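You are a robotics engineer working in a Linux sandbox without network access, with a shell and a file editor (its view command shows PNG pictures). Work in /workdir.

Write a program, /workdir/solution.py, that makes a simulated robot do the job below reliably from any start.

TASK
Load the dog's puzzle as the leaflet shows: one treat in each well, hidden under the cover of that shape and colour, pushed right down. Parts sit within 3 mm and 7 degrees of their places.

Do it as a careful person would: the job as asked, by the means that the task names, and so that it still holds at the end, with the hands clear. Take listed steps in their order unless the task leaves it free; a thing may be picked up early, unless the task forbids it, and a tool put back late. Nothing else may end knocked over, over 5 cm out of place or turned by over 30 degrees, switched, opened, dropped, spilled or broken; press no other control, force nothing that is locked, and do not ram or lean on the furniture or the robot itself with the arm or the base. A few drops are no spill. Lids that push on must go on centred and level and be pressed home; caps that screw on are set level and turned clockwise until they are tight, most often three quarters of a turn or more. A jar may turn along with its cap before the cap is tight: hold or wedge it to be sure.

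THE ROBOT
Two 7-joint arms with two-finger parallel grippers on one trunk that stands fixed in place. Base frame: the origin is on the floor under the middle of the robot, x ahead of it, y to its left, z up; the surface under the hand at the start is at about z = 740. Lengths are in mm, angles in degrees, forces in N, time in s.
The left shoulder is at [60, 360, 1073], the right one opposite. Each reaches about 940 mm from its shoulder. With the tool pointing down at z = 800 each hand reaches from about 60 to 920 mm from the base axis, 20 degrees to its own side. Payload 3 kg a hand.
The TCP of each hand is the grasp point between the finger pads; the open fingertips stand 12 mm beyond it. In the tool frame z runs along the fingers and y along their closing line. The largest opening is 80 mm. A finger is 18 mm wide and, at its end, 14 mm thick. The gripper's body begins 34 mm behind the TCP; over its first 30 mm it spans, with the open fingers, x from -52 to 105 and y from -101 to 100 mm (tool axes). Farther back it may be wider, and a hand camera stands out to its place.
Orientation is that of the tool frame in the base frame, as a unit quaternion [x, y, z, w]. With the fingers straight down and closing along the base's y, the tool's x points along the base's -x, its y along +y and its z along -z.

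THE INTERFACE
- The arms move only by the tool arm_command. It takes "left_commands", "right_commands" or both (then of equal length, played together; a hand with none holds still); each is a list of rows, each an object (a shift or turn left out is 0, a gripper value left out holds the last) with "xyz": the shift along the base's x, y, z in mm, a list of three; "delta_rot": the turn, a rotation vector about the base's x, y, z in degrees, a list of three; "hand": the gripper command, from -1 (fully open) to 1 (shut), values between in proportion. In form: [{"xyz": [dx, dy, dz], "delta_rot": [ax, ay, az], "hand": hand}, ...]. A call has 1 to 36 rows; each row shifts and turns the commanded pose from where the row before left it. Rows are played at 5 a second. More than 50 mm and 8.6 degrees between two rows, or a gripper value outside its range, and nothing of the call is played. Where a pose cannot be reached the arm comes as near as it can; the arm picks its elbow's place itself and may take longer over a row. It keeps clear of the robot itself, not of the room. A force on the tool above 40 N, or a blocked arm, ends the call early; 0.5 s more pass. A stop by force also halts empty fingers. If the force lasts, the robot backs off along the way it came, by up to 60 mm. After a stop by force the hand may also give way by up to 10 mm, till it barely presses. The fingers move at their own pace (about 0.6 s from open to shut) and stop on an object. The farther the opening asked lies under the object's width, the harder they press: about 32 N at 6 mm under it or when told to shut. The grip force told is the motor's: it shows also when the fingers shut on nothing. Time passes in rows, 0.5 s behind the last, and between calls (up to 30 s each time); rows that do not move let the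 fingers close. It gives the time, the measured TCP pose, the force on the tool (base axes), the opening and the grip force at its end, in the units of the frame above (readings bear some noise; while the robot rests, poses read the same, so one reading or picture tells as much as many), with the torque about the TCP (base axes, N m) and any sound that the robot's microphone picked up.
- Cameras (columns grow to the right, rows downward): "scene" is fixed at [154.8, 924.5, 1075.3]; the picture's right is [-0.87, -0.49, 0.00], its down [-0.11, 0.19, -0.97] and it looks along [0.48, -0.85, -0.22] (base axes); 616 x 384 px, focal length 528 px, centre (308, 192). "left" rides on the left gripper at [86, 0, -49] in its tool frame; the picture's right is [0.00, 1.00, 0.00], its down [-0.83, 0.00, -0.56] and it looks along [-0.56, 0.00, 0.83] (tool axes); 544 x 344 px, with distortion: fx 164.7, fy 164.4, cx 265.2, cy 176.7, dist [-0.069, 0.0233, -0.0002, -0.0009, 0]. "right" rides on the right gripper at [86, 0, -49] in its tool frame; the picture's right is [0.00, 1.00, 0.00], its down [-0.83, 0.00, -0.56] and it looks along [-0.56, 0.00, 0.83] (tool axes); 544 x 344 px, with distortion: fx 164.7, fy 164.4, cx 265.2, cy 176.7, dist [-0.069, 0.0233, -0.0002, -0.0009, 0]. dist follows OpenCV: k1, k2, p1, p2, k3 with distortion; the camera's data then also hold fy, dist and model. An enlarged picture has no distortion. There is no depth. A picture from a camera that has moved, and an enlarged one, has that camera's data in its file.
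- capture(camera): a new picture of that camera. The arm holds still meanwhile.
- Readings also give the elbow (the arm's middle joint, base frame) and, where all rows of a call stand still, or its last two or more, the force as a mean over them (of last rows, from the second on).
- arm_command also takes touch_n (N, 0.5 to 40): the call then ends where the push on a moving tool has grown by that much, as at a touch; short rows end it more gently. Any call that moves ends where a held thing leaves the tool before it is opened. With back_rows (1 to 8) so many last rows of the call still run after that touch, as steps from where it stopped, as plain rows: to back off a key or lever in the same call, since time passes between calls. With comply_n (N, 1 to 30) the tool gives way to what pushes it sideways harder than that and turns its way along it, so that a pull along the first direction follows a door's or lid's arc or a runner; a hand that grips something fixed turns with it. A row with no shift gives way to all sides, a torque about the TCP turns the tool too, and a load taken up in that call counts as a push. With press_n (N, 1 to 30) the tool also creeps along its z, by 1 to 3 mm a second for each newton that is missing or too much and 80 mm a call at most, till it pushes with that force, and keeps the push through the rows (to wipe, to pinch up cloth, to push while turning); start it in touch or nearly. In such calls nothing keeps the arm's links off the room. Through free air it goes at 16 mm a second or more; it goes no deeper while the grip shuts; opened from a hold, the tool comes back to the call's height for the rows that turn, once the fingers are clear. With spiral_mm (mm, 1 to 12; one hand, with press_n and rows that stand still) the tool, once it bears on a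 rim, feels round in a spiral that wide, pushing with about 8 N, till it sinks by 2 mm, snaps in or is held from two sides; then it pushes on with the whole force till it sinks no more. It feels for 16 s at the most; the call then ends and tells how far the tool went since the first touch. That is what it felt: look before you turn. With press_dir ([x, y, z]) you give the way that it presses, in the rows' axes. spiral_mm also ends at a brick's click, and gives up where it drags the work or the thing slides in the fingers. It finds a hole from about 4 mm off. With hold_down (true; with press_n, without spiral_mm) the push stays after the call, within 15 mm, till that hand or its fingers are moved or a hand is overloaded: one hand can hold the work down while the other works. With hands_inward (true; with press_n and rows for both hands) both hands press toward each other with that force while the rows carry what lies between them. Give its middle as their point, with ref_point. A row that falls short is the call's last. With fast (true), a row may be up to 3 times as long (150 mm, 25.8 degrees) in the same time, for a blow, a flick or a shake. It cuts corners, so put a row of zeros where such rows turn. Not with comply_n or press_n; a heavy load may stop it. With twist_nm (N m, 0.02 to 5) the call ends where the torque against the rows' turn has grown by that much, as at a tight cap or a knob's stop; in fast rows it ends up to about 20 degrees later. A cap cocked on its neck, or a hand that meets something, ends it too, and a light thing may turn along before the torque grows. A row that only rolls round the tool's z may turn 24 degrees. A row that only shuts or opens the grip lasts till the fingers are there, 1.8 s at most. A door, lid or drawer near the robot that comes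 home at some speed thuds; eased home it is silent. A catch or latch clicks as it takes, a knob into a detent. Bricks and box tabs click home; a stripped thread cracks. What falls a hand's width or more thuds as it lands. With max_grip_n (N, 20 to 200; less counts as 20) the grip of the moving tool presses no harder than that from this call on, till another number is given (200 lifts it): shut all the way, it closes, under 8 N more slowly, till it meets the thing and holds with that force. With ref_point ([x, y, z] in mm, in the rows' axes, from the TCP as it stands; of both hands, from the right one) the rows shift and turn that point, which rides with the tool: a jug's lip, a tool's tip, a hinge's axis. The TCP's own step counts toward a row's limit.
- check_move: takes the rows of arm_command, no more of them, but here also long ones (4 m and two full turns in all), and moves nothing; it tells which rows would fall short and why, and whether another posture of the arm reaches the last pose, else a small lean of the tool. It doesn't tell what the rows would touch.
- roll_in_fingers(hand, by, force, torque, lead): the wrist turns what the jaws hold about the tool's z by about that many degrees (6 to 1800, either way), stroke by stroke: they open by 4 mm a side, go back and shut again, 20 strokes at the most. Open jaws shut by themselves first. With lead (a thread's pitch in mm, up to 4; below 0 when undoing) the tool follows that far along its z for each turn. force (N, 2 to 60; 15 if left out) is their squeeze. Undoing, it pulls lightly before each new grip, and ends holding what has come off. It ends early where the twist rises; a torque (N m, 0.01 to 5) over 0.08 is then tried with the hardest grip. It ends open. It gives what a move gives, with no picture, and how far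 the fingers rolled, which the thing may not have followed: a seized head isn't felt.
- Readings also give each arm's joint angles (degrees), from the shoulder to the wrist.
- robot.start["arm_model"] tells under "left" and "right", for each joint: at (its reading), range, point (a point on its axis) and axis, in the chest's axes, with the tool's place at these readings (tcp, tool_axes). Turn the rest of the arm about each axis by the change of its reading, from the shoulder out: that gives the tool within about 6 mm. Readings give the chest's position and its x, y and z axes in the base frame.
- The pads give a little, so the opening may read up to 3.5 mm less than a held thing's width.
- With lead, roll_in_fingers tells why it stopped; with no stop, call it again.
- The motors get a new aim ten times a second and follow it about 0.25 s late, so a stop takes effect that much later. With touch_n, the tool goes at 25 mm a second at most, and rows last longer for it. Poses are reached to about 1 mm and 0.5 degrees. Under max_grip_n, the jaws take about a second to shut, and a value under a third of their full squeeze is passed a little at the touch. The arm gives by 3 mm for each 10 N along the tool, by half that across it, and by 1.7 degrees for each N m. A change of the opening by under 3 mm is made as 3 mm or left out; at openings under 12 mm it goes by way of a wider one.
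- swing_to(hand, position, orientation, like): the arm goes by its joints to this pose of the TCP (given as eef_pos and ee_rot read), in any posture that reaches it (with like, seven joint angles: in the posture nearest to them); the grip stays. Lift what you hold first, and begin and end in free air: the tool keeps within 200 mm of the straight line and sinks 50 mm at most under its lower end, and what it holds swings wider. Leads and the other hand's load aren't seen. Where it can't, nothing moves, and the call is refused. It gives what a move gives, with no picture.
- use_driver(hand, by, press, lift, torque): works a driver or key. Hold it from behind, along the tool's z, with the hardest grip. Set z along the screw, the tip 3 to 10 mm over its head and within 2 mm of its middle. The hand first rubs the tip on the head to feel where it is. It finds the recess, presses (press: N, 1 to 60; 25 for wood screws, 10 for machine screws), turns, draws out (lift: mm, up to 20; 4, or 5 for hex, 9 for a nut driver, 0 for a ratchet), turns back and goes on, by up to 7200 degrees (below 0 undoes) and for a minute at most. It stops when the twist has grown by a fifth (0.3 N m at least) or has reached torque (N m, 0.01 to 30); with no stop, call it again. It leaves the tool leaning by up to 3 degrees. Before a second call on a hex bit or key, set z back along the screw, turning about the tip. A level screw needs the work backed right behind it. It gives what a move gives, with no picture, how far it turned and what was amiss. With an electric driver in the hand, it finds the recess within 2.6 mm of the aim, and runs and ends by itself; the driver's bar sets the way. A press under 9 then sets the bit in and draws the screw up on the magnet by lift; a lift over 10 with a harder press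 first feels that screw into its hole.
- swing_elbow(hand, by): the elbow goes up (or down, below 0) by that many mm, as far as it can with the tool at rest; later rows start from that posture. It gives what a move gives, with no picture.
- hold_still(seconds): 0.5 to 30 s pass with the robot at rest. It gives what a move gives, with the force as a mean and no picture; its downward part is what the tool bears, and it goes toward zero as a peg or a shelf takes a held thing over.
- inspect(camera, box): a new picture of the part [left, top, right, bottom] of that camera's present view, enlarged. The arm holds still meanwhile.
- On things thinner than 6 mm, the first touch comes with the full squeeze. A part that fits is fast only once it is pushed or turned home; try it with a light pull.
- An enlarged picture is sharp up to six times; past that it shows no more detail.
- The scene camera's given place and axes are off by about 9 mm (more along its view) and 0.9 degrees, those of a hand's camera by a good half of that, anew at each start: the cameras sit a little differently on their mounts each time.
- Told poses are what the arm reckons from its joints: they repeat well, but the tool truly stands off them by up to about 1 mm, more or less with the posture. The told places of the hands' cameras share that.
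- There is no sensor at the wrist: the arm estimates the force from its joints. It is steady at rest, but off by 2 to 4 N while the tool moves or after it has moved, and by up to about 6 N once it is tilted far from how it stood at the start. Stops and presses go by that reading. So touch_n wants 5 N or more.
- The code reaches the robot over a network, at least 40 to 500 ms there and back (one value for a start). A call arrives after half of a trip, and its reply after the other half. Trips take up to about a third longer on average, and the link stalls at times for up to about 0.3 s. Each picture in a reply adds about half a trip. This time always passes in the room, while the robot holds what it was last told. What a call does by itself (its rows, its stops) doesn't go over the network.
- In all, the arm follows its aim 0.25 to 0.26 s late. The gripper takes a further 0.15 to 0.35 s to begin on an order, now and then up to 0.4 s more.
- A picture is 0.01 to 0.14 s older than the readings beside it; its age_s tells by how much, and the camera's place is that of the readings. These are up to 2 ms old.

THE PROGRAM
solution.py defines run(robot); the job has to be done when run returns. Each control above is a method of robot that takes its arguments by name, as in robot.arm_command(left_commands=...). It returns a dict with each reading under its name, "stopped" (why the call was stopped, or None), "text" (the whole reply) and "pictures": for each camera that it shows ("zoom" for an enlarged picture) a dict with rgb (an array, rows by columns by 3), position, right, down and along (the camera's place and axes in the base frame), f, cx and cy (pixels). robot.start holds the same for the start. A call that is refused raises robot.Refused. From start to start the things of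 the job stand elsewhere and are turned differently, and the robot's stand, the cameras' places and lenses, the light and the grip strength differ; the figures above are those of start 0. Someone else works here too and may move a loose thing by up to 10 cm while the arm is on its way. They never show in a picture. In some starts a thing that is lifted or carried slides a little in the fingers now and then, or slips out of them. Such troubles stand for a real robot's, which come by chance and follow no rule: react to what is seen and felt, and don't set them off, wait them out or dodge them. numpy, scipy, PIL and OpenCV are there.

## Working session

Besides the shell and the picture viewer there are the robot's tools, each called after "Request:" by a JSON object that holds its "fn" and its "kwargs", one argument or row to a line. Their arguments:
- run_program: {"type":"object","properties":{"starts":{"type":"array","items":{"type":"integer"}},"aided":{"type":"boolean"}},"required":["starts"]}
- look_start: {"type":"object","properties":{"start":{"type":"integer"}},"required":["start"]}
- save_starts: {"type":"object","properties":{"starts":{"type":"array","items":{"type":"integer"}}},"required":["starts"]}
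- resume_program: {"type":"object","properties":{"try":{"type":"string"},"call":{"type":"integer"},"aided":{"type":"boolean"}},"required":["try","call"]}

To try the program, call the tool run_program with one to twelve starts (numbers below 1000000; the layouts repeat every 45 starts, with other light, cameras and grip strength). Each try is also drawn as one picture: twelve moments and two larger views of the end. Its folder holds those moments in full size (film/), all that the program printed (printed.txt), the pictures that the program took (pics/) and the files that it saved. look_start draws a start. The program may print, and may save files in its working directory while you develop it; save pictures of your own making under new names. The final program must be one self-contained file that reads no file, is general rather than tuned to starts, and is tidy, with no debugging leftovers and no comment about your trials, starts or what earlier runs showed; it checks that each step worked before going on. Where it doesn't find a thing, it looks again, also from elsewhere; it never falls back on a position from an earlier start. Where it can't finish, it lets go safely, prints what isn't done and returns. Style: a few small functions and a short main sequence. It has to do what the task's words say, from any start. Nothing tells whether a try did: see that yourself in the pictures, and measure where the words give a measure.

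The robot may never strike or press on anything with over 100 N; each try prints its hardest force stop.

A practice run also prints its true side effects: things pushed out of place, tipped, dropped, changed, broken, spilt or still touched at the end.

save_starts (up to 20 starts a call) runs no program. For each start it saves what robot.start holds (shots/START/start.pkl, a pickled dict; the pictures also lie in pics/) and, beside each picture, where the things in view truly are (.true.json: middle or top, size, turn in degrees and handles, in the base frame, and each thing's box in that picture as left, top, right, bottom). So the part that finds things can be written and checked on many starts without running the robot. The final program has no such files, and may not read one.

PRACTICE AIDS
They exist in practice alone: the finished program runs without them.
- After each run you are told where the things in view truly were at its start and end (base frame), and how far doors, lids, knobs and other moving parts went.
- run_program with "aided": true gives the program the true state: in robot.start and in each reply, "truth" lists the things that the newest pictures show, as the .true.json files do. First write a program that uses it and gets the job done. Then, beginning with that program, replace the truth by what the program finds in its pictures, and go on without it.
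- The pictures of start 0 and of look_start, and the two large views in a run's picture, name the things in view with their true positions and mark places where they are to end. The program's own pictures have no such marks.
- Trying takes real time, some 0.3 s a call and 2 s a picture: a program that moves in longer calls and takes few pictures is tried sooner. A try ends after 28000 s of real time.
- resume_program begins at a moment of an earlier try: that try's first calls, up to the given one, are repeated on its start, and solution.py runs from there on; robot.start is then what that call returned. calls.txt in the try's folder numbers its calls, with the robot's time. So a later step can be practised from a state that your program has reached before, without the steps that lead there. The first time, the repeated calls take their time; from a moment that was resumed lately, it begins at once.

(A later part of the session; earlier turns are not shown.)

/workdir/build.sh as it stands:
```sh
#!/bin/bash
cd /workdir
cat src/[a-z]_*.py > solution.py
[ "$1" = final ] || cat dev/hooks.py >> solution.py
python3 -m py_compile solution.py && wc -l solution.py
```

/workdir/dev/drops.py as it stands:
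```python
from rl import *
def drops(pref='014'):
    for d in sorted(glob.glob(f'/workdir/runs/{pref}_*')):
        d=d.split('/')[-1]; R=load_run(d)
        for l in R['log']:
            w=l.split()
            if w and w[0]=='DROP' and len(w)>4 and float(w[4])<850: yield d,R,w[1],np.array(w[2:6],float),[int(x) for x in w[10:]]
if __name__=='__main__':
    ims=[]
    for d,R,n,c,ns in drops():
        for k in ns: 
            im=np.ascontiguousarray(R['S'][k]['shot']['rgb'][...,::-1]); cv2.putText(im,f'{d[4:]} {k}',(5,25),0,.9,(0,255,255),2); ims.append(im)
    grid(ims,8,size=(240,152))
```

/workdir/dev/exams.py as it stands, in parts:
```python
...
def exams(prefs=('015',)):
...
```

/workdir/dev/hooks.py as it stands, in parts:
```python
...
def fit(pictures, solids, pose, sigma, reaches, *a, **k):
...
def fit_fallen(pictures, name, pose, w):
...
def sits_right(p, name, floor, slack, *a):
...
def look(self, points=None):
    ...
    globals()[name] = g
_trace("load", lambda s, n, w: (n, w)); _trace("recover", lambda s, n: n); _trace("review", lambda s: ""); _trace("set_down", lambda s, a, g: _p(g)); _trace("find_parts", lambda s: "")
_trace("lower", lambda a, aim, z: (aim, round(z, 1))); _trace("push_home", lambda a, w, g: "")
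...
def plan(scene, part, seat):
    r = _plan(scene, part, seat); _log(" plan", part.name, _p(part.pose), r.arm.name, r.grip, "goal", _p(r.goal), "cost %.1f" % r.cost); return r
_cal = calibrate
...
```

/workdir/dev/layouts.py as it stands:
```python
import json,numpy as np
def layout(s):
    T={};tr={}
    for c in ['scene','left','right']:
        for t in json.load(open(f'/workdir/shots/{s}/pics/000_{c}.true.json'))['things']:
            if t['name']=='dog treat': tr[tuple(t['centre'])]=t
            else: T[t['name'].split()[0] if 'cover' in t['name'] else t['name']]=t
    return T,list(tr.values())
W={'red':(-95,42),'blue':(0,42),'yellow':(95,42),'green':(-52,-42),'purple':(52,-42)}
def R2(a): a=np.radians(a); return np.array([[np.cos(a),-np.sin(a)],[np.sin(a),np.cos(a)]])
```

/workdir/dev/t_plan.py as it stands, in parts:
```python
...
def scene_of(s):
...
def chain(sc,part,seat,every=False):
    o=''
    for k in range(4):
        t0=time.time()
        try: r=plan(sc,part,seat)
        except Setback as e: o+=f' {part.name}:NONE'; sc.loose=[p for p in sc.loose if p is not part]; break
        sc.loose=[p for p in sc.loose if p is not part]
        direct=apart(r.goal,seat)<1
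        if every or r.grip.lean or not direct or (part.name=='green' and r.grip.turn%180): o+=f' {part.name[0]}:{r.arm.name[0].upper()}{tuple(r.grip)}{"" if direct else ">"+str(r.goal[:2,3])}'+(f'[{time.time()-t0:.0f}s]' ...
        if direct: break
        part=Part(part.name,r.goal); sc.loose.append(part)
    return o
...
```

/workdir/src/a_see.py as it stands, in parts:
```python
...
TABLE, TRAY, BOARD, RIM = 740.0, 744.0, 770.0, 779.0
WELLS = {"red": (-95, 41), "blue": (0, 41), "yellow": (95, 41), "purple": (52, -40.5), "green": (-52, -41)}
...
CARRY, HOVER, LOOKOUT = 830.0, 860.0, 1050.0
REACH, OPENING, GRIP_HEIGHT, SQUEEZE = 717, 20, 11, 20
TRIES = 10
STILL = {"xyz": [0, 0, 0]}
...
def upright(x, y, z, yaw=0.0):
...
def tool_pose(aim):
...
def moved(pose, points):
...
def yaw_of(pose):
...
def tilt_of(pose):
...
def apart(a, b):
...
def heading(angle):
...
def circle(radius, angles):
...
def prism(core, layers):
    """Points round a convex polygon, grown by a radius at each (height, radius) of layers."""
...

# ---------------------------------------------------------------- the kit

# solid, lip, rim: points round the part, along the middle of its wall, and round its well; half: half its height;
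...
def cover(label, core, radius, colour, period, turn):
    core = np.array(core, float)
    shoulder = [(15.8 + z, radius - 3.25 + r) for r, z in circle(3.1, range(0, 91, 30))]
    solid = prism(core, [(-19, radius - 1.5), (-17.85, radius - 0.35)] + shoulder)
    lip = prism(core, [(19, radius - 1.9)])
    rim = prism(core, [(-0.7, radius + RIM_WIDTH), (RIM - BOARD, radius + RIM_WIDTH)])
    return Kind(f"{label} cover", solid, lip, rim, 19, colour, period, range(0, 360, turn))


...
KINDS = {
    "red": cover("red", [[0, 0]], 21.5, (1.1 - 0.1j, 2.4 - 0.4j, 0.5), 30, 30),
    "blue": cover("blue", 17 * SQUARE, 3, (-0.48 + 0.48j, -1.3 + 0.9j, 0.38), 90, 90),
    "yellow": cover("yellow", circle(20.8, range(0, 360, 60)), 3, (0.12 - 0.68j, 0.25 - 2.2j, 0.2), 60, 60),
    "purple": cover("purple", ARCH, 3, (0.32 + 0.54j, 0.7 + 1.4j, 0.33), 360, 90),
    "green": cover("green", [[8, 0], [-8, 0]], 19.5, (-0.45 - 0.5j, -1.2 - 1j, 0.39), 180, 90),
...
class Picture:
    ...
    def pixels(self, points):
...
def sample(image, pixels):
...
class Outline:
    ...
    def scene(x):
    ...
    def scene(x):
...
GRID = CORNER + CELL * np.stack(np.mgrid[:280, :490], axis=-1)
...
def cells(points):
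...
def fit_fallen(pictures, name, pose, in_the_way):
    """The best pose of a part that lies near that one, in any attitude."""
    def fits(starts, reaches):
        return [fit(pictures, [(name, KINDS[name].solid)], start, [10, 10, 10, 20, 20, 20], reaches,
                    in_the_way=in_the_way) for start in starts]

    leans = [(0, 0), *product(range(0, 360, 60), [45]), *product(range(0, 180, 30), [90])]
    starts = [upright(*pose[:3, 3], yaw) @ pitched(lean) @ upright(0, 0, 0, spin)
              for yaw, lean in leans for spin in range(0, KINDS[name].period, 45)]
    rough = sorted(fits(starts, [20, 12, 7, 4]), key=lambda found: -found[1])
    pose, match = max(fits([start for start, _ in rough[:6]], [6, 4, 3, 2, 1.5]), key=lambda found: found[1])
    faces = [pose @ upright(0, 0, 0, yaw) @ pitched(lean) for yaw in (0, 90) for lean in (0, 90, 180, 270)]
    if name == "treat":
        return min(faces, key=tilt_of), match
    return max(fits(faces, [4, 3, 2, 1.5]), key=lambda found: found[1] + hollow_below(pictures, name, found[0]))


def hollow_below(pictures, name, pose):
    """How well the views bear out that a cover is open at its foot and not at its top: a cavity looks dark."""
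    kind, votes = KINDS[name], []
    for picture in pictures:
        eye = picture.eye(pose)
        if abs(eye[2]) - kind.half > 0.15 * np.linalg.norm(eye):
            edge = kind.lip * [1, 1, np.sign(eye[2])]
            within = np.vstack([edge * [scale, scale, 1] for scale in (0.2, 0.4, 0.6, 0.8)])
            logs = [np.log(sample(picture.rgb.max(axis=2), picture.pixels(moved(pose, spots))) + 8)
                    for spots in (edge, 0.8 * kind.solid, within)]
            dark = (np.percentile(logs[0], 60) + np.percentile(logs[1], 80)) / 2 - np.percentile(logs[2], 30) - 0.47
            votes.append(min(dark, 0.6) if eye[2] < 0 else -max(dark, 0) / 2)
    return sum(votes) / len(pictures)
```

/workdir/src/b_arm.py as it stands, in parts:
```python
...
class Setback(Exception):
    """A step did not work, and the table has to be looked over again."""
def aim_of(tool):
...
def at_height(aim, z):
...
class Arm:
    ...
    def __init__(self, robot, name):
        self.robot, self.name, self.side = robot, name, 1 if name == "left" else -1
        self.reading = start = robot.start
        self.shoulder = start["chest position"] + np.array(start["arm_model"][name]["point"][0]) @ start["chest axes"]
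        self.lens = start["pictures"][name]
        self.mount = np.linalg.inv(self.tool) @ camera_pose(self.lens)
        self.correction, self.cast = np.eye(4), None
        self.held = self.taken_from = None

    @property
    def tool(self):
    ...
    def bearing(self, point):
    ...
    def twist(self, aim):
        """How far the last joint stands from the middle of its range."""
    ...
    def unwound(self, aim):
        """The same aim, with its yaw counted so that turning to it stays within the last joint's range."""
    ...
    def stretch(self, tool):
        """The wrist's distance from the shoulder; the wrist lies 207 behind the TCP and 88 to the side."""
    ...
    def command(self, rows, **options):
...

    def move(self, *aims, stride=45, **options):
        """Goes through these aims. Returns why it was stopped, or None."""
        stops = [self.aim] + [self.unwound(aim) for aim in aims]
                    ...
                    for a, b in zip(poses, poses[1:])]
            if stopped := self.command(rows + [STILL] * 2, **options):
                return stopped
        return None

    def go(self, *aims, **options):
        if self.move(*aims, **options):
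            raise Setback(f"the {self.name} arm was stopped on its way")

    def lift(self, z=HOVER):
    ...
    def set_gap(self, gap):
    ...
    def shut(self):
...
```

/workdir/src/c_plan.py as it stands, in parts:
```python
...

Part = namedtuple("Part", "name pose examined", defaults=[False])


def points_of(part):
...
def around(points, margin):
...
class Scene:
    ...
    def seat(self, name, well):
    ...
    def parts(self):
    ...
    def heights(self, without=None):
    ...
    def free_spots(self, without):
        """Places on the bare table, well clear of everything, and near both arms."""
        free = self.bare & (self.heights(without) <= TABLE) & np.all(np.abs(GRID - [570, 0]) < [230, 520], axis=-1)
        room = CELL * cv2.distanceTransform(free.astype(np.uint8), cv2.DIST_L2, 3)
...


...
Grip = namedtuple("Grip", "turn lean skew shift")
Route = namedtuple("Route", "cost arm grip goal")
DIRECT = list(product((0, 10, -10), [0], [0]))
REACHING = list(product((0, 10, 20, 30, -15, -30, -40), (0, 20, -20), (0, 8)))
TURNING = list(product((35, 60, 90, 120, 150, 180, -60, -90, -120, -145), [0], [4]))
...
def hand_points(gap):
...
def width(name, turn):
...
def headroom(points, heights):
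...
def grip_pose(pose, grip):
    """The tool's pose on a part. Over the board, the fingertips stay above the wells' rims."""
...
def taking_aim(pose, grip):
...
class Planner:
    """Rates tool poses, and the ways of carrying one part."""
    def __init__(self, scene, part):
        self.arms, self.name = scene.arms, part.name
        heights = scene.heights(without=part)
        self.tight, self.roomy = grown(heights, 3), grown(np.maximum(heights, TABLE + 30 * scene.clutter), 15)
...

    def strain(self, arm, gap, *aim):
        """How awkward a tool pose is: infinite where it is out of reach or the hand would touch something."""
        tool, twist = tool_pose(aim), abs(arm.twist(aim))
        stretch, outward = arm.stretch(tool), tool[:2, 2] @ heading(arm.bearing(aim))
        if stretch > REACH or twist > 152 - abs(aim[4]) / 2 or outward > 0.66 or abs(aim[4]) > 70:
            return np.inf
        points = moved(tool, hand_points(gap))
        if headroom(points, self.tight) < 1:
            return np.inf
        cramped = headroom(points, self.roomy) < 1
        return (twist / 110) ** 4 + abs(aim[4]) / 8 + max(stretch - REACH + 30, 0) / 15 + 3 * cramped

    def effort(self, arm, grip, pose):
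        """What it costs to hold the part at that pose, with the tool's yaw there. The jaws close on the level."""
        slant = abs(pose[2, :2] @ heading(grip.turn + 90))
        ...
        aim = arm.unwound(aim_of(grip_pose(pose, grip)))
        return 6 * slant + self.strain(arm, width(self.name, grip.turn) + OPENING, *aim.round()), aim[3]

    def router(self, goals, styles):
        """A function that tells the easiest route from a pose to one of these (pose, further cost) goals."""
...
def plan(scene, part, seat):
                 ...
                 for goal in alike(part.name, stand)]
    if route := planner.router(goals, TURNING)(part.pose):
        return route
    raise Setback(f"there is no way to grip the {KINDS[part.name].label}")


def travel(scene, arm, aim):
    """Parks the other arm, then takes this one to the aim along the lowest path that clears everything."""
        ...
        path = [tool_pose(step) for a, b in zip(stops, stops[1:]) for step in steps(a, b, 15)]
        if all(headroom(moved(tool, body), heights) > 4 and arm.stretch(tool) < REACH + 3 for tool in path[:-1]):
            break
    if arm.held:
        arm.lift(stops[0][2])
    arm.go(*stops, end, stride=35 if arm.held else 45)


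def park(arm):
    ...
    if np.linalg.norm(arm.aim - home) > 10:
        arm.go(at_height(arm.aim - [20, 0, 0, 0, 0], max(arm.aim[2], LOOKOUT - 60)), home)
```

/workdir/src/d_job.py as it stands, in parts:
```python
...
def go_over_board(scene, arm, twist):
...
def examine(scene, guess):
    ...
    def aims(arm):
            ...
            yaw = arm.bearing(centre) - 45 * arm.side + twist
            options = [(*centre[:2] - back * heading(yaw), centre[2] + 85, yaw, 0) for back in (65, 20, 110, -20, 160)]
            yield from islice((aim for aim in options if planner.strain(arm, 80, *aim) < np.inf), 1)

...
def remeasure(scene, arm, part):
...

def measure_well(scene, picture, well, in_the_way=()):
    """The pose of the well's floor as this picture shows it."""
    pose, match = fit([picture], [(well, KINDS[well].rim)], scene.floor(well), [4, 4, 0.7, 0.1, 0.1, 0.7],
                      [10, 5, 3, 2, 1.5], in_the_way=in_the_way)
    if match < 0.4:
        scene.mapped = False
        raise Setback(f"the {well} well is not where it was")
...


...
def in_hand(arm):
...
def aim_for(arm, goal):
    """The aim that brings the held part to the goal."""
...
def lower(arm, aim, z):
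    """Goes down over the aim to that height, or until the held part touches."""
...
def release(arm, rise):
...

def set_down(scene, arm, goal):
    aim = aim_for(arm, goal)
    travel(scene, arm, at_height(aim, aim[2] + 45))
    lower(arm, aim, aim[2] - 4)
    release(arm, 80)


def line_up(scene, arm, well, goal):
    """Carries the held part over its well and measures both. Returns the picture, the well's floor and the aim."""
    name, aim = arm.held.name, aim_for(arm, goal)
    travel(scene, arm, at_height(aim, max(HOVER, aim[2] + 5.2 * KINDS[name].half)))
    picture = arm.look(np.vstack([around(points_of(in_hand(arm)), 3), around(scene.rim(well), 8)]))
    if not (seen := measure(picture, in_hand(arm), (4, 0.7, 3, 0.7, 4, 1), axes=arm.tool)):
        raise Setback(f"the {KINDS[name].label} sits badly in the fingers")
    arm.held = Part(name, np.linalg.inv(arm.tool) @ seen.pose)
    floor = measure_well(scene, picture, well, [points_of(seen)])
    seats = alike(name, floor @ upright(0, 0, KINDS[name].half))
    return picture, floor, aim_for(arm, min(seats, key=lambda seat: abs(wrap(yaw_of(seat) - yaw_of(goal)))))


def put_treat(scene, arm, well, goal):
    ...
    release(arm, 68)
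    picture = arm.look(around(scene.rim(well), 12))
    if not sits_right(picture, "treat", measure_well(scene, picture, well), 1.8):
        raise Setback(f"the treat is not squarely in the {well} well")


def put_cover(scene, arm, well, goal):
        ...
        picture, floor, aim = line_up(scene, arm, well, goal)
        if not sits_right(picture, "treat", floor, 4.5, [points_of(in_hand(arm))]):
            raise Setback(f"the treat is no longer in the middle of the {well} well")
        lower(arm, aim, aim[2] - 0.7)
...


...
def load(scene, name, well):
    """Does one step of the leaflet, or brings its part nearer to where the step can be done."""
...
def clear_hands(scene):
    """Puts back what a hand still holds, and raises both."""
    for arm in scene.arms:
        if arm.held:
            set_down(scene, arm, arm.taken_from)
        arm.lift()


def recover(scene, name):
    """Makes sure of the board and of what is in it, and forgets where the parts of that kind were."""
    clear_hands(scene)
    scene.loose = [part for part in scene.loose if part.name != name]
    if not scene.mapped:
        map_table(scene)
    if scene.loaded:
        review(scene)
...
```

```bash
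cd /workdir/dev && cat > t16.py <<'EOF'
from t_plan import *
def explore(sc,part,label):
    pl=Planner(sc,part); print(label,part.pose[:3,3],round(yaw_of(part.pose)),[ (l[:2,3],round(yaw_of(l))) for l in sc.leaflets])
    for arm in sc.arms:
      for turn in KINDS[part.name].turns:
        res=[]
        for lean in range(-70,71,10):
          for skew in (0,20,-20,35,-35):
           for shift in (0,8):
            g=Grip(turn,lean,skew,shift); aim=arm.unwound(taking_aim(part.pose,g)); tool=tool_pose(aim)
            st=arm.stretch(tool); hr=headroom(moved(tool,hand_points(60)),pl.tight); out=tool[:2,2]@heading(arm.bearing(aim)); tw=arm.twist(aim)
            if st<735 and hr>-3 and abs(tw)<160: res.append(f'({lean},{skew},{shift}: st{st:.0f} hr{hr:.0f} out{out:.2f} tw{tw:.0f})')
        if res: print('  ',arm.name,turn,len(res),*res[:14])
for s in (30,34):
    sc=scene_of(s); explore(sc,[p for p in sc.loose if p.name=='blue'][0],s)
EOF
python3 t16.py; python3 mont.py m.png 2 1.4 ../shots/30/pics/000_left.png ../shots/34/pics/000_left.png
```

```text
30 [909.  93. 759.] -84 [(array([832., 378.]), -4)]
   left 270 1 (-60,20,8: st725 hr1 out0.62 tw-91)
34 [875. -23. 759.] 61 [(array([833.6, 285.9]), 3)]
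   left 90 8 (-60,20,0: st726 hr-1 out0.83 tw-119) (-60,20,8: st719 hr7 out0.83 tw-119) (-60,35,0: st728 hr7 out0.74 tw-104) (-60,35,8: st721 hr7 out0.74 tw-104) (-50,20,8: st718 hr4 out0.74 tw-119) (-50,35,0: st731 hr15 out0.66 tw-104) (-50,35,8: st725 hr15 out0.65 tw-104) (-40,35,8: st732 hr14 out0.55 tw-104)
   left 270 1 (40,35,8: st732 hr-1 out0.55 tw76)
   right 0 9 (20,-35,8: st733 hr15 out0.34 tw-41) (30,0,8: st732 hr15 out0.39 tw-6) (30,-20,0: st725 hr11 out0.47 tw-26) (30,-20,8: st718 hr1 out0.47 tw-26) (30,-35,0: st722 hr15 out0.50 tw-41) (30,-35,8: st714 hr15 out0.50 tw-41) (40,0,0: st726 hr-1 out0.50 tw-6) (40,-35,0: st710 hr-1 out0.64 tw-41) (40,-35,8: st703 hr-1 out0.64 tw-41)
   right 90 11 (-60,20,0: st710 hr-1 out0.74 tw104) (-60,20,8: st704 hr7 out0.74 tw103) (-60,35,0: st708 hr7 out0.83 tw119) (-60,35,8: st701 hr7 out0.83 tw118) (-50,20,8: st707 hr4 out0.65 tw103) (-50,35,0: st708 hr15 out0.73 tw119) (-50,35,8: st700 hr15 out0.73 tw118) (-40,35,0: st712 hr14 out0.62 tw119) (-40,35,8: st705 hr14 out0.62 tw118) (-30,35,0: st724 hr15 out0.48 tw119) (-30,35,8: st717 hr15 out0.48 tw118)
   right 180 17 (-60,-20,0: st708 hr7 out0.82 tw154) (-60,-20,8: st701 hr7 out0.82 tw154) (-60,-35,0: st713 hr7 out0.86 tw139) (-60,-35,8: st706 hr7 out0.86 tw139) (-50,-20,0: st708 hr15 out0.73 tw154) (-50,-20,8: st701 hr15 out0.73 tw154) (-50,-35,0: st707 hr15 out0.76 tw139) (-50,-35,8: st700 hr15 out0.76 tw139) (-40,-20,0: st713 hr14 out0.61 tw154) (-40,-20,8: st706 hr14 out0.61 tw154) (-40,-35,0: st710 hr14 out0.64 tw139) (-40,-35,8: st703 hr14 out0.64 tw139) (-30,-20,0: st725 hr15 out0.47 tw154) (-30,-20,8: st718 hr15 out0.47 tw154)
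   right 270 4 (30,35,0: st724 hr15 out0.48 tw-61) (30,35,8: st717 hr15 out0.48 tw-62) (40,35,0: st712 hr-1 out0.62 tw-61) (40,35,8: st705 hr-1 out0.62 tw-62)
```

View /workdir/dev/m.png

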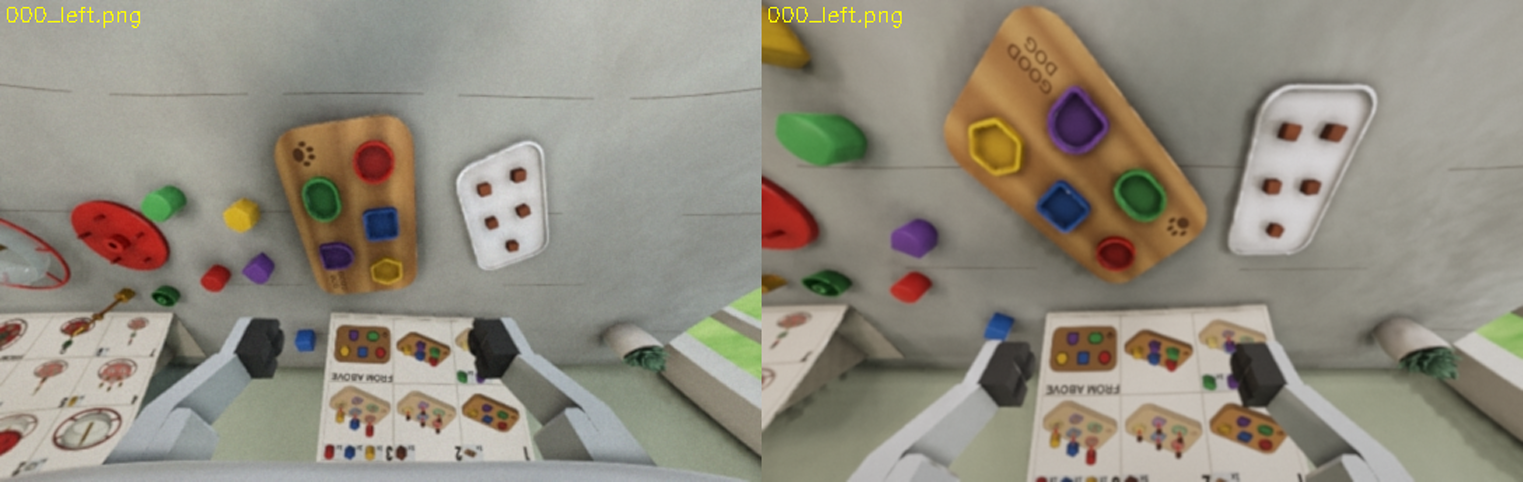

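```bash
cd /workdir && python3 -c "
import json
d=json.load(open('shots/0/pics/000_left.true.json')); print(d.keys()); print(d['things'][0]); print({k:v for k,v in d.items() if k!='things'})"; ls start0/pics pics; python3 dev/mont.py dev/m.png 2 1.6 start0/pics/000_left.png start0/pics/000_scene.png
```

```text
dict_keys(['time_s', 'things'])
{'name': 'puzzle board', 'centre': [612.0, 217.0, 759.0], 'size': [300.0, 190.0, 39.0], 'yaw': 162.0, 'tilt': 0, 'foot_top_z': [740.0, 779.0], 'box': [204, 106, 299, 216]}
{'time_s': 0.0}
pics:

start0/pics:
000_left.json
000_left.png
000_right.json
000_right.png
000_scene.json
000_scene.png
```

View /workdir/dev/m.png

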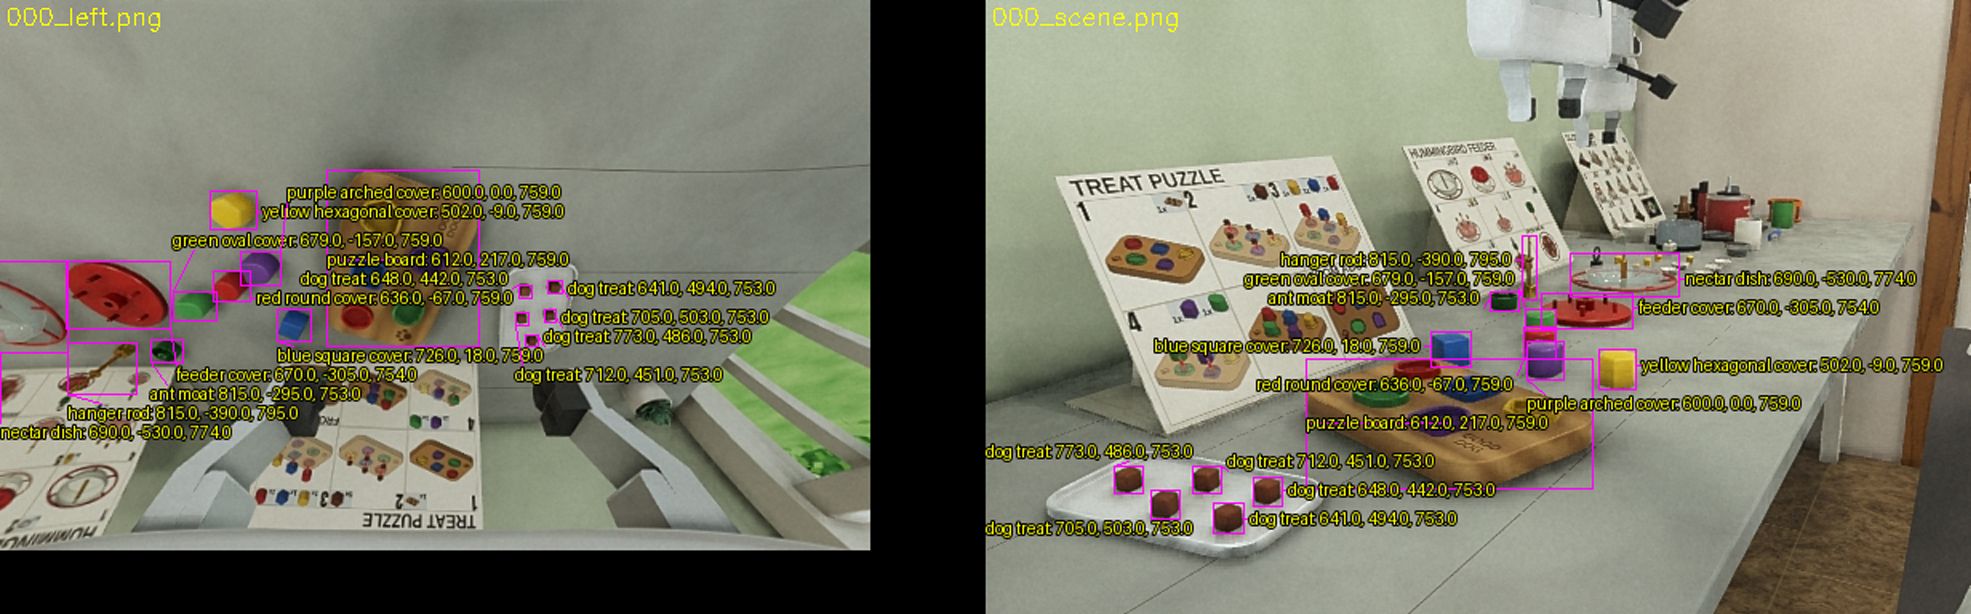

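```bash
cd /workdir && cp -r src /tmp/src_015 && python3 - <<'EOF'
import re
def sub(path, old, new):
    s=open(path).read(); assert s.count(old)==1, (path, old[:60], s.count(old)); open(path,'w').write(s.replace(old,new))
A,B,C,D=['src/%s.py'%n for n in ('a_see','b_arm','c_plan','d_job')]

sub(A,'''    lip = prism(core, [(19, radius - 1.9)])
''','''    lip = evenly(prism(core, [(0, radius - 1.9)]), 48)
''')
sub(A,'''# ---------------------------------------------------------------- the kit
''','''def evenly(loop, count):
    """That many points at equal distances along a closed polygon."""
    loop = np.vstack([loop, loop[:1]])
    along = np.r_[0, np.cumsum(np.linalg.norm(np.diff(loop, axis=0), axis=1))]
    return np.column_stack([np.interp(np.arange(count) / count * along[-1], along, axis) for axis in loop.T])


# ---------------------------------------------------------------- the kit
''')
s=open(A).read(); i=s.index('def hollow_below'); 
open(A,'w').write(s[:i]+'''def hollow_below(pictures, name, pose):
    """How well the views bear out that a cover is open at its foot and not at its top: a cavity looks dark."""
    kind, votes = KINDS[name], 0

    def brightness(picture, scales, z):
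        spots = np.vstack([kind.lip * scale + [0, 0, z] for scale in scales])
        return np.log(np.percentile(sample(picture.rgb.max(axis=2), picture.pixels(moved(pose, spots))), 30) + 8)

    for picture in pictures:
        eye = picture.eye(pose)
        end = np.sign(eye[2]) * kind.half
        if abs(eye[2]) - kind.half > 0.15 * np.linalg.norm(eye):
            lip = max(brightness(picture, [1], end * depth) for depth in (0.9, 0.95, 1, 1.05))
            dark = min(lip - brightness(picture, (0.2, 0.4, 0.6), end) - 0.3, 0.4)
            votes += dark if end < 0 else -max(dark, 0) / 2
    return votes
''')

sub(B,'''        self.held = self.taken_from = None
''','''        self.held = self.taken_from = None
        self.snags = []  # aims at which the arm did not arrive
''')
sub(B,'''    def move(self, *aims, stride=45, **options):
        """Goes through these aims. Returns why it was stopped, or None."""''','''    def move(self, *aims, stride=45, **options):
        """Goes through these aims, and tells whether it got to the last."""''')
sub(B,'''            if stopped := self.command(rows + [STILL] * 2, **options):
                return stopped
        return None

    def go(self, *aims, **options):
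        if self.move(*aims, **options):
            raise Setback(f"the {self.name} arm was stopped on its way")
''','''            if self.command(rows + [STILL] * 2, **options) or np.abs(self.aim - aim_of(poses[-1]))[[0, 1, 2, 4]].max() > 6:
                return False
        return True

    def go(self, *aims, **options):
        if not self.move(*aims, **options):
            self.snags.append(self.unwound(aims[-1]))
            raise Setback(f"the {self.name} arm did not get where it was sent")

    def raise_elbow(self):
        with suppress(self.robot.Refused):
            self.reading = self.robot.swing_elbow(hand=self.name, by=300)
''')
EOF
grep -n "def aim_of" -A4 src/b_arm.py
```

```text
9:def aim_of(tool):
10-    yaw = np.degrees(np.arctan2(-tool[0, 1], tool[1, 1]))
11-    fingers = upright(0, 0, 0, -yaw)[:3, :3] @ tool[:3, 2]
12-    return np.array([*tool[:3, 3], yaw, np.degrees(np.arctan2(fingers[0], -fingers[2]))])
13-
```

```bash
cd /workdir && cat > dev/ed.py <<'EOF'
A,B,C,D=['/workdir/src/%s.py'%n for n in ('a_see','b_arm','c_plan','d_job')]
def sub(path, old, new):
    s=open(path).read(); assert s.count(old)==1, (path, old[:70], s.count(old)); open(path,'w').write(s.replace(old,new))
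def redef(path, name, new):
    """replace a top-level def (or an indented method if name starts with spaces)"""
    import re
    s=open(path).read(); ind=name[:len(name)-len(name.lstrip())]
    m=re.search(r'^%sdef %s\(.*?(?=^\n{1,2}%s\S|^\n\n\S|\Z)'%(ind,name.strip(),ind),s,re.S|re.M) if ind else re.search(r'^def %s\(.*?(?=^\n\n\S|\Z)'%name,s,re.S|re.M)
    assert m,name
    open(path,'w').write(s[:m.start()]+new+s[m.end():])
EOF
cd dev && python3 - <<'EOF'
from ed import *
sub(A,'TRIES = 10','TRIES = 16')
sub(A,'''    return max(fits(faces, [4, 3, 2, 1.5]), key=lambda found: found[1] + hollow_below(pictures, name, found[0]))''',
'''    return max(fits(faces, [4, 3, 2, 1.5]),
               key=lambda found: found[1] + hollow_below(pictures, name, found[0]) - tilt_of(found[0]) / 3000)''')
sub(B,'''            if self.command(rows + [STILL] * 2, **options) or np.abs(self.aim - aim_of(poses[-1]))[[0, 1, 2, 4]].max() > 6:
                return False
''','''            stopped = self.command(rows + [STILL] * 2, **options)
            if stopped or not np.allclose(self.tool, poses[-1], atol=[0.07, 0.07, 0.07, 6]):
                return False
''')

sub(C,'''np.all(np.abs(GRID - [570, 0]) < [230, 520], axis=-1)''','''np.all(np.abs(GRID - MIDDLE) < [230, 520], axis=-1)''')
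sub(C,'''Part = namedtuple("Part", "name pose examined", defaults=[False])
''','''Part = namedtuple("Part", "name pose examined", defaults=[False])
MIDDLE = np.array([570, 0])
''')
sub(C,'''Route = namedtuple("Route", "cost arm grip goal")
''','''Route = namedtuple("Route", "cost arm grip goal")
Drag = namedtuple("Drag", "cost arm start end")
''')
redef(C,'headroom','''def opening(part, grip):
    return width(part.name, grip.turn) + (OPENING / 2 if part.examined and not grip.skew else OPENING)


def headroom(points, heights):
    rows, columns = np.clip(cells(points), 0, np.array(heights.shape) - 1).T
    return points[:, 2] - heights[rows, columns]
''')
sub(C,'''        self.arms, self.name = scene.arms, part.name
''','''        self.arms, self.part, self.name = scene.arms, part, part.name
''')
redef(C,'    strain','''    def strain(self, arm, gap, *aim):
        """How awkward a tool pose is: infinite where it is out of reach or the hand would touch something."""
        tool, twist = tool_pose(aim), abs(arm.twist(aim))
        stretch, outward = arm.stretch(tool), tool[:2, 2] @ heading(arm.bearing(aim))
        if stretch > REACH or twist > 152 - abs(aim[4]) / 2 or outward > 0.66 or abs(aim[4]) > 70:
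            return np.inf
        points = moved(tool, hand_points(gap))
        snags = sum(np.allclose(snag, arm.unwound(aim), atol=[25, 25, 200, 20, 15]) for snag in arm.snags)
        if headroom(points, self.tight).min() < 1 or snags > 1:
            return np.inf
        cramped = headroom(points, self.roomy).min() < 1
        at_limits = max(stretch - REACH + 30, 340 - stretch, 0) / 15
        return (twist / 110) ** 4 + abs(aim[4]) / 8 + at_limits + 3 * cramped + 6 * snags
''')
sub(C,'''self.strain(arm, width(self.name, grip.turn) + OPENING, *aim.round())''','''self.strain(arm, opening(self.part, grip), *aim.round())''')
sub(C,'''    if route := planner.router(goals, TURNING)(part.pose):
        return route
    raise Setback(f"there is no way to grip the {KINDS[part.name].label}")
''','''    return planner.router(goals, TURNING)(part.pose)


def plan_drag(scene, part):
    """The easiest way to draw a part toward open table with one fingertip on its top, or None."""
    planner, points, drags = Planner(scene, part), points_of(part), []
    top = points[points[:, 2] > points[:, 2].max() - 1].mean(axis=0) - [0, 0, 4]

    def hindrance(way):
        swept = np.vstack([points + [*way * share, 0] for share in (0.3, 0.6, 1)])
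        blocked = np.maximum(-headroom(swept, planner.tight), 0).mean()
        return 10 * blocked + np.linalg.norm(top[:2] + way - MIDDLE) / 5

    ways = [(hindrance(way), way) for way in circle(70, np.arange(0, 360, 30))]
    for arm, yaw, lean, side in product(scene.arms, range(0, 360, 10), range(-60, 46, 15), (47, -47)):
        start = np.array([*top - moved(tool_pose([0, 0, 0, yaw, lean]), [9 * np.sign(lean), side, 12]), yaw, lean])
        if (strain := planner.strain(arm, 80, *start)) < np.inf:
            ends = [(cost, start + [*way, 0, 0, 0]) for cost, way in sorted(ways, key=lambda way: way[0])[:4]]
            drags += [Drag(strain + cost + planner.strain(arm, 80, *end), arm, start, end) for cost, end in ends]
    return min((drag for drag in drags if drag.cost < np.inf), key=lambda drag: drag.cost, default=None)
''')
sub(C,'''        if all(headroom(moved(tool, body), heights) > 4 and arm.stretch(tool) < REACH + 3 for tool in path[:-1]):
            break
    if arm.held:
        arm.lift(stops[0][2])
''','''        if all(headroom(moved(tool, body), heights).min() > 4 and arm.stretch(tool) < REACH + 3 for tool in path[:-1]):
            break
    if arm.held:
        arm.lift(stops[0][2])
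    else:
        arm.raise_elbow()
''')
sub(C,'''        arm.go(at_height(arm.aim - [20, 0, 0, 0, 0], max(arm.aim[2], LOOKOUT - 60)), home)''',
'''        arm.go(at_height(arm.aim - [20, 0, 0, 0, 0], max(arm.aim[2], LOOKOUT - 60)))
        arm.raise_elbow()
        arm.go(home)''')

sub(D,'''            options = [(*centre[:2] - back * heading(yaw), centre[2] + 85, yaw, 0) for back in (65, 20, 110, -20, 160)]''',
'''            options = [(*centre[:2] - back * heading(yaw), HOVER + 5, yaw, 0) for back in (80, 40, 120, 0, 170)]''')
redef(D,'measure_well','''def measure_well(scene, picture, well, in_the_way=()):
    """The pose of the well's floor as this picture shows it, or None."""
    pose, match = fit([picture], [(well, KINDS[well].rim)], scene.floor(well), [4, 4, 0.7, 0.1, 0.1, 0.7],
                      [10, 5, 3, 2, 1.5], in_the_way=in_the_way)
    return pose if match > 0.4 else None
''')
redef(D,'review','''def is_loaded(scene, arm, name, well, slack):
    """Looks at a well from where the arm stands, and tells whether that part sits right in it."""
    part, rim = points_of(Part(name, scene.seat(name, well))), scene.rim(well)
    picture = arm.look(around(np.vstack([rim, part]), 10))
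    covers = [points_of(other) for other in scene.parts() if other.name != "treat"]
    floor = measure_well(scene, picture, well, [part, *covers])
    return floor is not None and sits_right(picture, name, floor, slack, [rim] * (name == well))


def review(scene):
    """Looks at the loaded wells once more, from up to three sides, and takes back the steps that no longer hold."""
    arm, covers = scene.arms[0], [part for part in scene.parts() if part.name != "treat"]
    doubts = [(name, well) for name, well in sorted(scene.loaded)
              if name != "treat" or all(apart(cover.pose, scene.floor(well)) > 55 for cover in covers)]
    for twist in (0, 70, -70):
        if doubts:
            go_over_board(scene, arm, twist)
            doubts = [step for step in doubts if not is_loaded(scene, arm, *step, 2.4 if step[0] == "treat" else 5)]
    scene.loaded -= set(doubts)
''')
redef(D,'pick','''def drag(scene, part):
    """Draws a part that can't be gripped where it is toward open table."""
    if not (route := plan_drag(scene, part)):
        raise Setback(f"the {KINDS[part.name].label} is out of reach")
    arm = route.arm
    travel(scene, arm, at_height(route.start, max(route.start[2] + 45, HOVER)))
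    arm.set_gap(80)
    scene.handled.add(part.name)
    lower(arm, route.start, route.start[2] - 2)
    depth = arm.aim[2] - 2
    arm.move(at_height(route.start, depth), at_height(route.end, depth), stride=4, touch_n=20)
    raise Setback(f"the {KINDS[part.name].label} could not be gripped where it was and has been drawn aside")


def pick(scene, part, seat):
    """Grips the part, measuring it anew from over it and before the fingers close. Returns the route to take."""
    for _ in range(3):
        route, expected = plan(scene, part, seat) or drag(scene, part), part.pose
        arm, gap = route.arm, opening(part, route.grip)
        travel(scene, arm, at_height(taking_aim(part.pose, route.grip), HOVER))
        arm.set_gap(gap)
        part = remeasure(scene, arm, part)
        if apart(part.pose, expected) < 8:
            break
    aim = taking_aim(part.pose, route.grip)
    arm.go(at_height(aim, HOVER), at_height(aim, aim[2] + 45), stride=25)
    arm.go(aim, stride=8, touch_n=9)
    part = remeasure(scene, arm, part)
    aim = taking_aim(part.pose, route.grip)
    if np.linalg.norm(aim[:3] - arm.aim[:3]) > 1.5:
        arm.go(aim, stride=2, touch_n=9)
    arm.shut()
    scene.handled.add(part.name)
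    if abs(arm.gap - width(part.name, route.grip.turn)) > 8:
        arm.set_gap(gap)
        raise Setback(f"the fingers did not get hold of the {KINDS[part.name].label}")
    arm.held, arm.taken_from = Part(part.name, np.linalg.inv(grip_pose(part.pose, route.grip)) @ part.pose), part.pose
    scene.loose = [other for other in scene.loose if other is not part]
    return route
''')
redef(D,'set_down','''def set_down(scene, arm, goal):
    name, aim = arm.held.name, aim_for(arm, goal)
    travel(scene, arm, at_height(aim, aim[2] + 45))
    lower(arm, aim, aim[2] - 4)
    release(arm, 80)
    scene.loose.append(Part(name, goal))


def spare_place(scene, arm):
    """A pose on the bare table for the held part, the same way up as it was taken; else the one it came from."""
    planner, rest = Planner(scene, in_hand(arm)), arm.taken_from.copy()
    rest[:3, 3] = 0, 0, TABLE - (KINDS[arm.held.name].solid @ rest[2, :3]).min()
    goals = [upright(*spot, 0, yaw) @ rest for spot in scene.free_spots(None) for yaw in range(0, 360, 30)]
    strains = [planner.strain(arm, round(arm.gap) + 14, *aim_for(arm, goal)) for goal in goals]
    return goals[np.argmin(strains)] if np.isfinite(strains).any() else arm.taken_from
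''')
sub(D,'''    floor = measure_well(scene, picture, well, [points_of(seen)])
''','''    if (floor := measure_well(scene, picture, well, [points_of(seen)])) is None:
        scene.mapped = False
        raise Setback(f"the {well} well is not where it was")
''')
sub(D,'''    picture = arm.look(around(scene.rim(well), 12))
    if not sits_right(picture, "treat", measure_well(scene, picture, well), 1.8):
''','''    if not is_loaded(scene, arm, "treat", well, 1.8):
''')
sub(D,'''        if not sits_right(picture, "treat", floor, 4.5, [points_of(in_hand(arm))]):
''','''        if not sits_right(picture, "treat", floor, 3.5, [points_of(in_hand(arm))]):
            scene.loaded.discard(("treat", well))
''')
sub(D,'''            set_down(scene, arm, arm.taken_from)''','''            set_down(scene, arm, spare_place(scene, arm))''')
sub(D,'''"""Puts back what a hand still holds, and raises both."""''','''"""Puts down what a hand still holds, and raises both."""''')
redef(D,'recover','''def recover(scene, name):
    """Makes sure of the board, of where the parts of that kind are now, and of what is in the wells."""
    clear_hands(scene)
    scene.loose = [part for part in scene.loose if part.name != name]
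    (find_parts if scene.mapped else map_table)(scene)
    review(scene)
''')
EOF
cd .. && sed -i 's/r = _plan(scene, part, seat); _log(" plan", part.name, _p(part.pose), r.arm.name, r.grip, "goal", _p(r.goal), "cost %.1f" % r.cost); return r/r = _plan(scene, part, seat); _log(" plan", part.name, _p(part.pose), *((r.arm.name, tuple(r.grip), "goal", _p(r.goal), "cost %.1f" % r.cost) if r else ["NONE"])); return r\n_pd = plan_drag\ndef plan_drag(scene, part):\n    r = _pd(scene, part); _log(" plan drag", *((r.arm.name, r.start, r.end, "cost %.1f" % r.cost) if r else ["NONE"])); return r/' dev/hooks.py && ./build.sh && cd dev && python3 - <<'EOF'
from ed import *
sub('/workdir/dev/t_plan.py','''        try: r=plan(sc,part,seat)
        except Setback as e: o+=f' {part.name}:NONE'; sc.loose=[p for p in sc.loose if p is not part]; break
''','''        r=plan(sc,part,seat)
        if not r:
            d=plan_drag(sc,part); sc.loose=[p for p in sc.loose if p is not part]
            if not d: o+=f' {part.name}:NONE'; break
            o+=f' drag:{d.arm.name[0].upper()}{d.start}>{d.end[:2]-d.start[:2]}[{time.time()-t0:.0f}s]'
            part=Part(part.name,upright(*(d.end-d.start)[:3])@part.pose); sc.loose.append(part); continue
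''')
EOF
python3 t_plan.py 30 34 9 14; python3 - <<'EOF'
import sys; sys.path[:0]=['/workdir/dev']
from exams import *
for d,R,n,c,ns in exams():
    ps=[P(R,k) for k in ns]; rim=moved(R['board']@upright(*WELLS[n],0),KINDS[n].rim)
    pose,m=fit_fallen(ps,n,upright(*c),[rim]); print(d[2:],n,ns[0],'tilt %.0f m %.2f h %.2f'%(tilt_of(pose),m,hollow_below(ps,n,pose)),end=' | ')
EOF
```

```text
1263 solution.py
30  blue:NONE
34  r:R(60, 0, 0, 0)>[679.  27.] drag:R[831.4  -5.2 788.6  70.   30. ]>[-70.   0.][2s] b:R(0, 10, 0, 0)
9  b:L(180, 20, 0, 8)>[508.  90.]
14  b:R(90, 10, 0, 8)>[682.  36.]
4_start2 red 25 tilt 90 m 0.84 h 0.58 | 4_start2 blue 31 tilt 95 m 0.87 h 0.76 | 4_start2 green 39 tilt 179 m 0.94 h 1.60 | 4_start3 yellow 36 tilt 90 m 0.90 h 0.56 | 4_start3 green 43 tilt 89 m 0.98 h 0.56 | 4_start7 red 31 tilt 0 m 0.99 h 0.00 | 4_start7 blue 37 tilt 179 m 0.53 h 1.60 | 4_start8 red 24 tilt 178 m 0.65 h 1.60 | 4_start8 blue 30 tilt 180 m 0.95 h 1.60 | 4_start8 yellow 36 tilt 179 m 0.81 h 1.60 | 4_start8 purple 42 tilt 90 m 0.84 h 0.63 | 5_start1 blue 49 tilt 1 m 1.00 h 0.00 | 5_start1 red 69 tilt 1 m 0.98 h 0.00 | 5_start1 red 80 tilt 1 m 0.93 h 0.00 | 5_start14 blue 59 tilt 0 m 0.74 h 0.00 | 5_start14 blue 74 tilt 90 m 0.92 h 0.40 | 5_start14 blue 84 tilt 179 m 0.93 h 1.60 | 5_start14 blue 104 tilt 180 m 0.91 h 1.60 | 5_start14 blue 119 tilt 90 m 0.94 h 0.40 | 5_start14 blue 134 tilt 1 m 0.95 h 0.00 | 5_start14 blue 154 tilt 2 m 0.63 h 0.00 | 5_start14 blue 164 tilt 112 m 0.53 h 0.73 | 5_start14 blue 174 tilt 113 m 0.50 h 0.71 | 5_start5 red 58 tilt 1 m 0.91 h 0.00 | 5_start5 yellow 62 tilt 90 m 0.88 h 0.49 | 5_start5 red 73 tilt 1 m 0.86 h 0.00 | 5_start5 yellow 77 tilt 90 m 0.91 h 0.45 | 5_start9 red 66 tilt 1 m 0.87 h 0.00 | 5_start9 blue 75 tilt 87 m 0.94 h 0.38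 | 5_start9 red 83 tilt 1 m 0.81 h 0.00 | 
```

```bash
cd /workdir/dev && cat > t17.py <<'EOF'
from t_plan import *
sc=scene_of(30); part=[p for p in sc.loose if p.name=='blue'][0]
for keep in (1,0):
    if not keep: sc.loose=[p for p in sc.loose if p.name not in('treat','red')]
    pl=Planner(sc,part); top=part.pose[:3,3]+[0,0,15]; res=[]
    for arm,yaw,lean,side in product(sc.arms,range(0,360,10),range(-70,61,5),(47,-47,0)):
        a=np.array([*top-moved(tool_pose([0,0,0,yaw,lean]),[9*np.sign(lean),side,12]),yaw,lean]); tool=tool_pose(a)
        st=arm.stretch(tool); hr=headroom(moved(tool,hand_points(80 if side else 0)),pl.tight).min(); out=tool[:2,2]@heading(arm.bearing(a)); tw=arm.twist(a)
        if st<725 and hr>-4 and abs(tw)<160: res.append(f'{arm.name[0]}({yaw},{lean},{side}: st{st:.0f} hr{hr:.0f} out{out:.2f} tw{tw:.0f})')
print(len(res),*res[:90])
print([(p.name,p.pose[:2,3]) for p in sc.loose],sc.board[:2,3],yaw_of(sc.board))
EOF
python3 t17.py
```

```text
13 l(0,50,47: st723 hr-2 out0.72 tw65) l(170,-45,-47: st716 hr11 out0.70 tw-125) l(170,-40,-47: st721 hr11 out0.63 tw-125) l(180,-70,-47: st718 hr12 out0.88 tw-115) l(180,-65,-47: st719 hr19 out0.85 tw-115) l(180,-60,-47: st719 hr25 out0.81 tw-115) l(180,-55,-47: st720 hr31 out0.77 tw-115) l(180,-50,-47: st723 hr33 out0.72 tw-115) l(200,-70,0: st711 hr-1 out0.74 tw-97) l(200,-65,0: st712 hr-3 out0.72 tw-97) l(200,-60,0: st713 hr-4 out0.69 tw-97) l(350,40,47: st721 hr11 out0.63 tw55) l(350,45,47: st716 hr8 out0.70 tw55)
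[('blue', array([909.,  93.])), ('yellow', array([566.,  44.])), ('purple', array([680.,  43.])), ('green', array([545., -80.]))] [579. 229.] 8.0
```

```bash
cd /workdir/dev && python3 - <<'EOF'
from ed import *
sub(C,'outward > 0.66','outward > 0.75')
redef(C,'plan_drag','''def plan_drag(scene, part):
    """The easiest way to draw a part toward open table with one fingertip on its top, or None."""
    planner, points, drags = Planner(scene, part), points_of(part), []
    top = points[points[:, 2] > points[:, 2].max() - 1].mean(axis=0) - [0, 0, 4]

    def hindrance(way):
        swept = np.vstack([points + [*way * share, 0] for share in (0.3, 0.6, 1)])
        blocked = np.maximum(-headroom(swept, planner.tight), 0).mean()
        return 10 * blocked + np.linalg.norm(top[:2] + way - MIDDLE) / 5

    ways = sorted((hindrance(way), *way) for way in circle(70, np.arange(0, 360, 30)))[:4]
    for arm, yaw, lean, side, shift in product(scene.arms, range(0, 360, 10), range(-60, 46, 15), (47, -47), (0, 8)):
        tip = moved(tool_pose([0, 0, 0, yaw, lean]), [9 * np.sign(lean), side, 12])
        start = np.array([*top - tip - [shift, 0, 0], yaw, lean])
        if (strain := planner.strain(arm, 80, *start) + shift / 2) < np.inf:
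            ends = [(cost, start + [*way, 0, 0, 0]) for cost, *way in ways]
            drags += [Drag(strain + cost + planner.strain(arm, 80, *end), arm, start, end) for cost, end in ends]
    return min((drag for drag in drags if drag.cost < np.inf), key=lambda drag: drag.cost, default=None)
''')
EOF
python3 t_plan.py 30 34; cd ..; ./build.sh
```

```text
30  drag:L[898.7  47.1 788.5 170.  -45. ]>[-60.6 -35. ][2s] b:L(90, 20, 0, 8)>[631. -45.]
34  r:R(60, 0, 0, 0)>[679.  27.] drag:R[831.4  -5.2 788.6  70.   30. ]>[-70.   0.][2s] b:R(0, 10, 0, 0)
1264 solution.py
```

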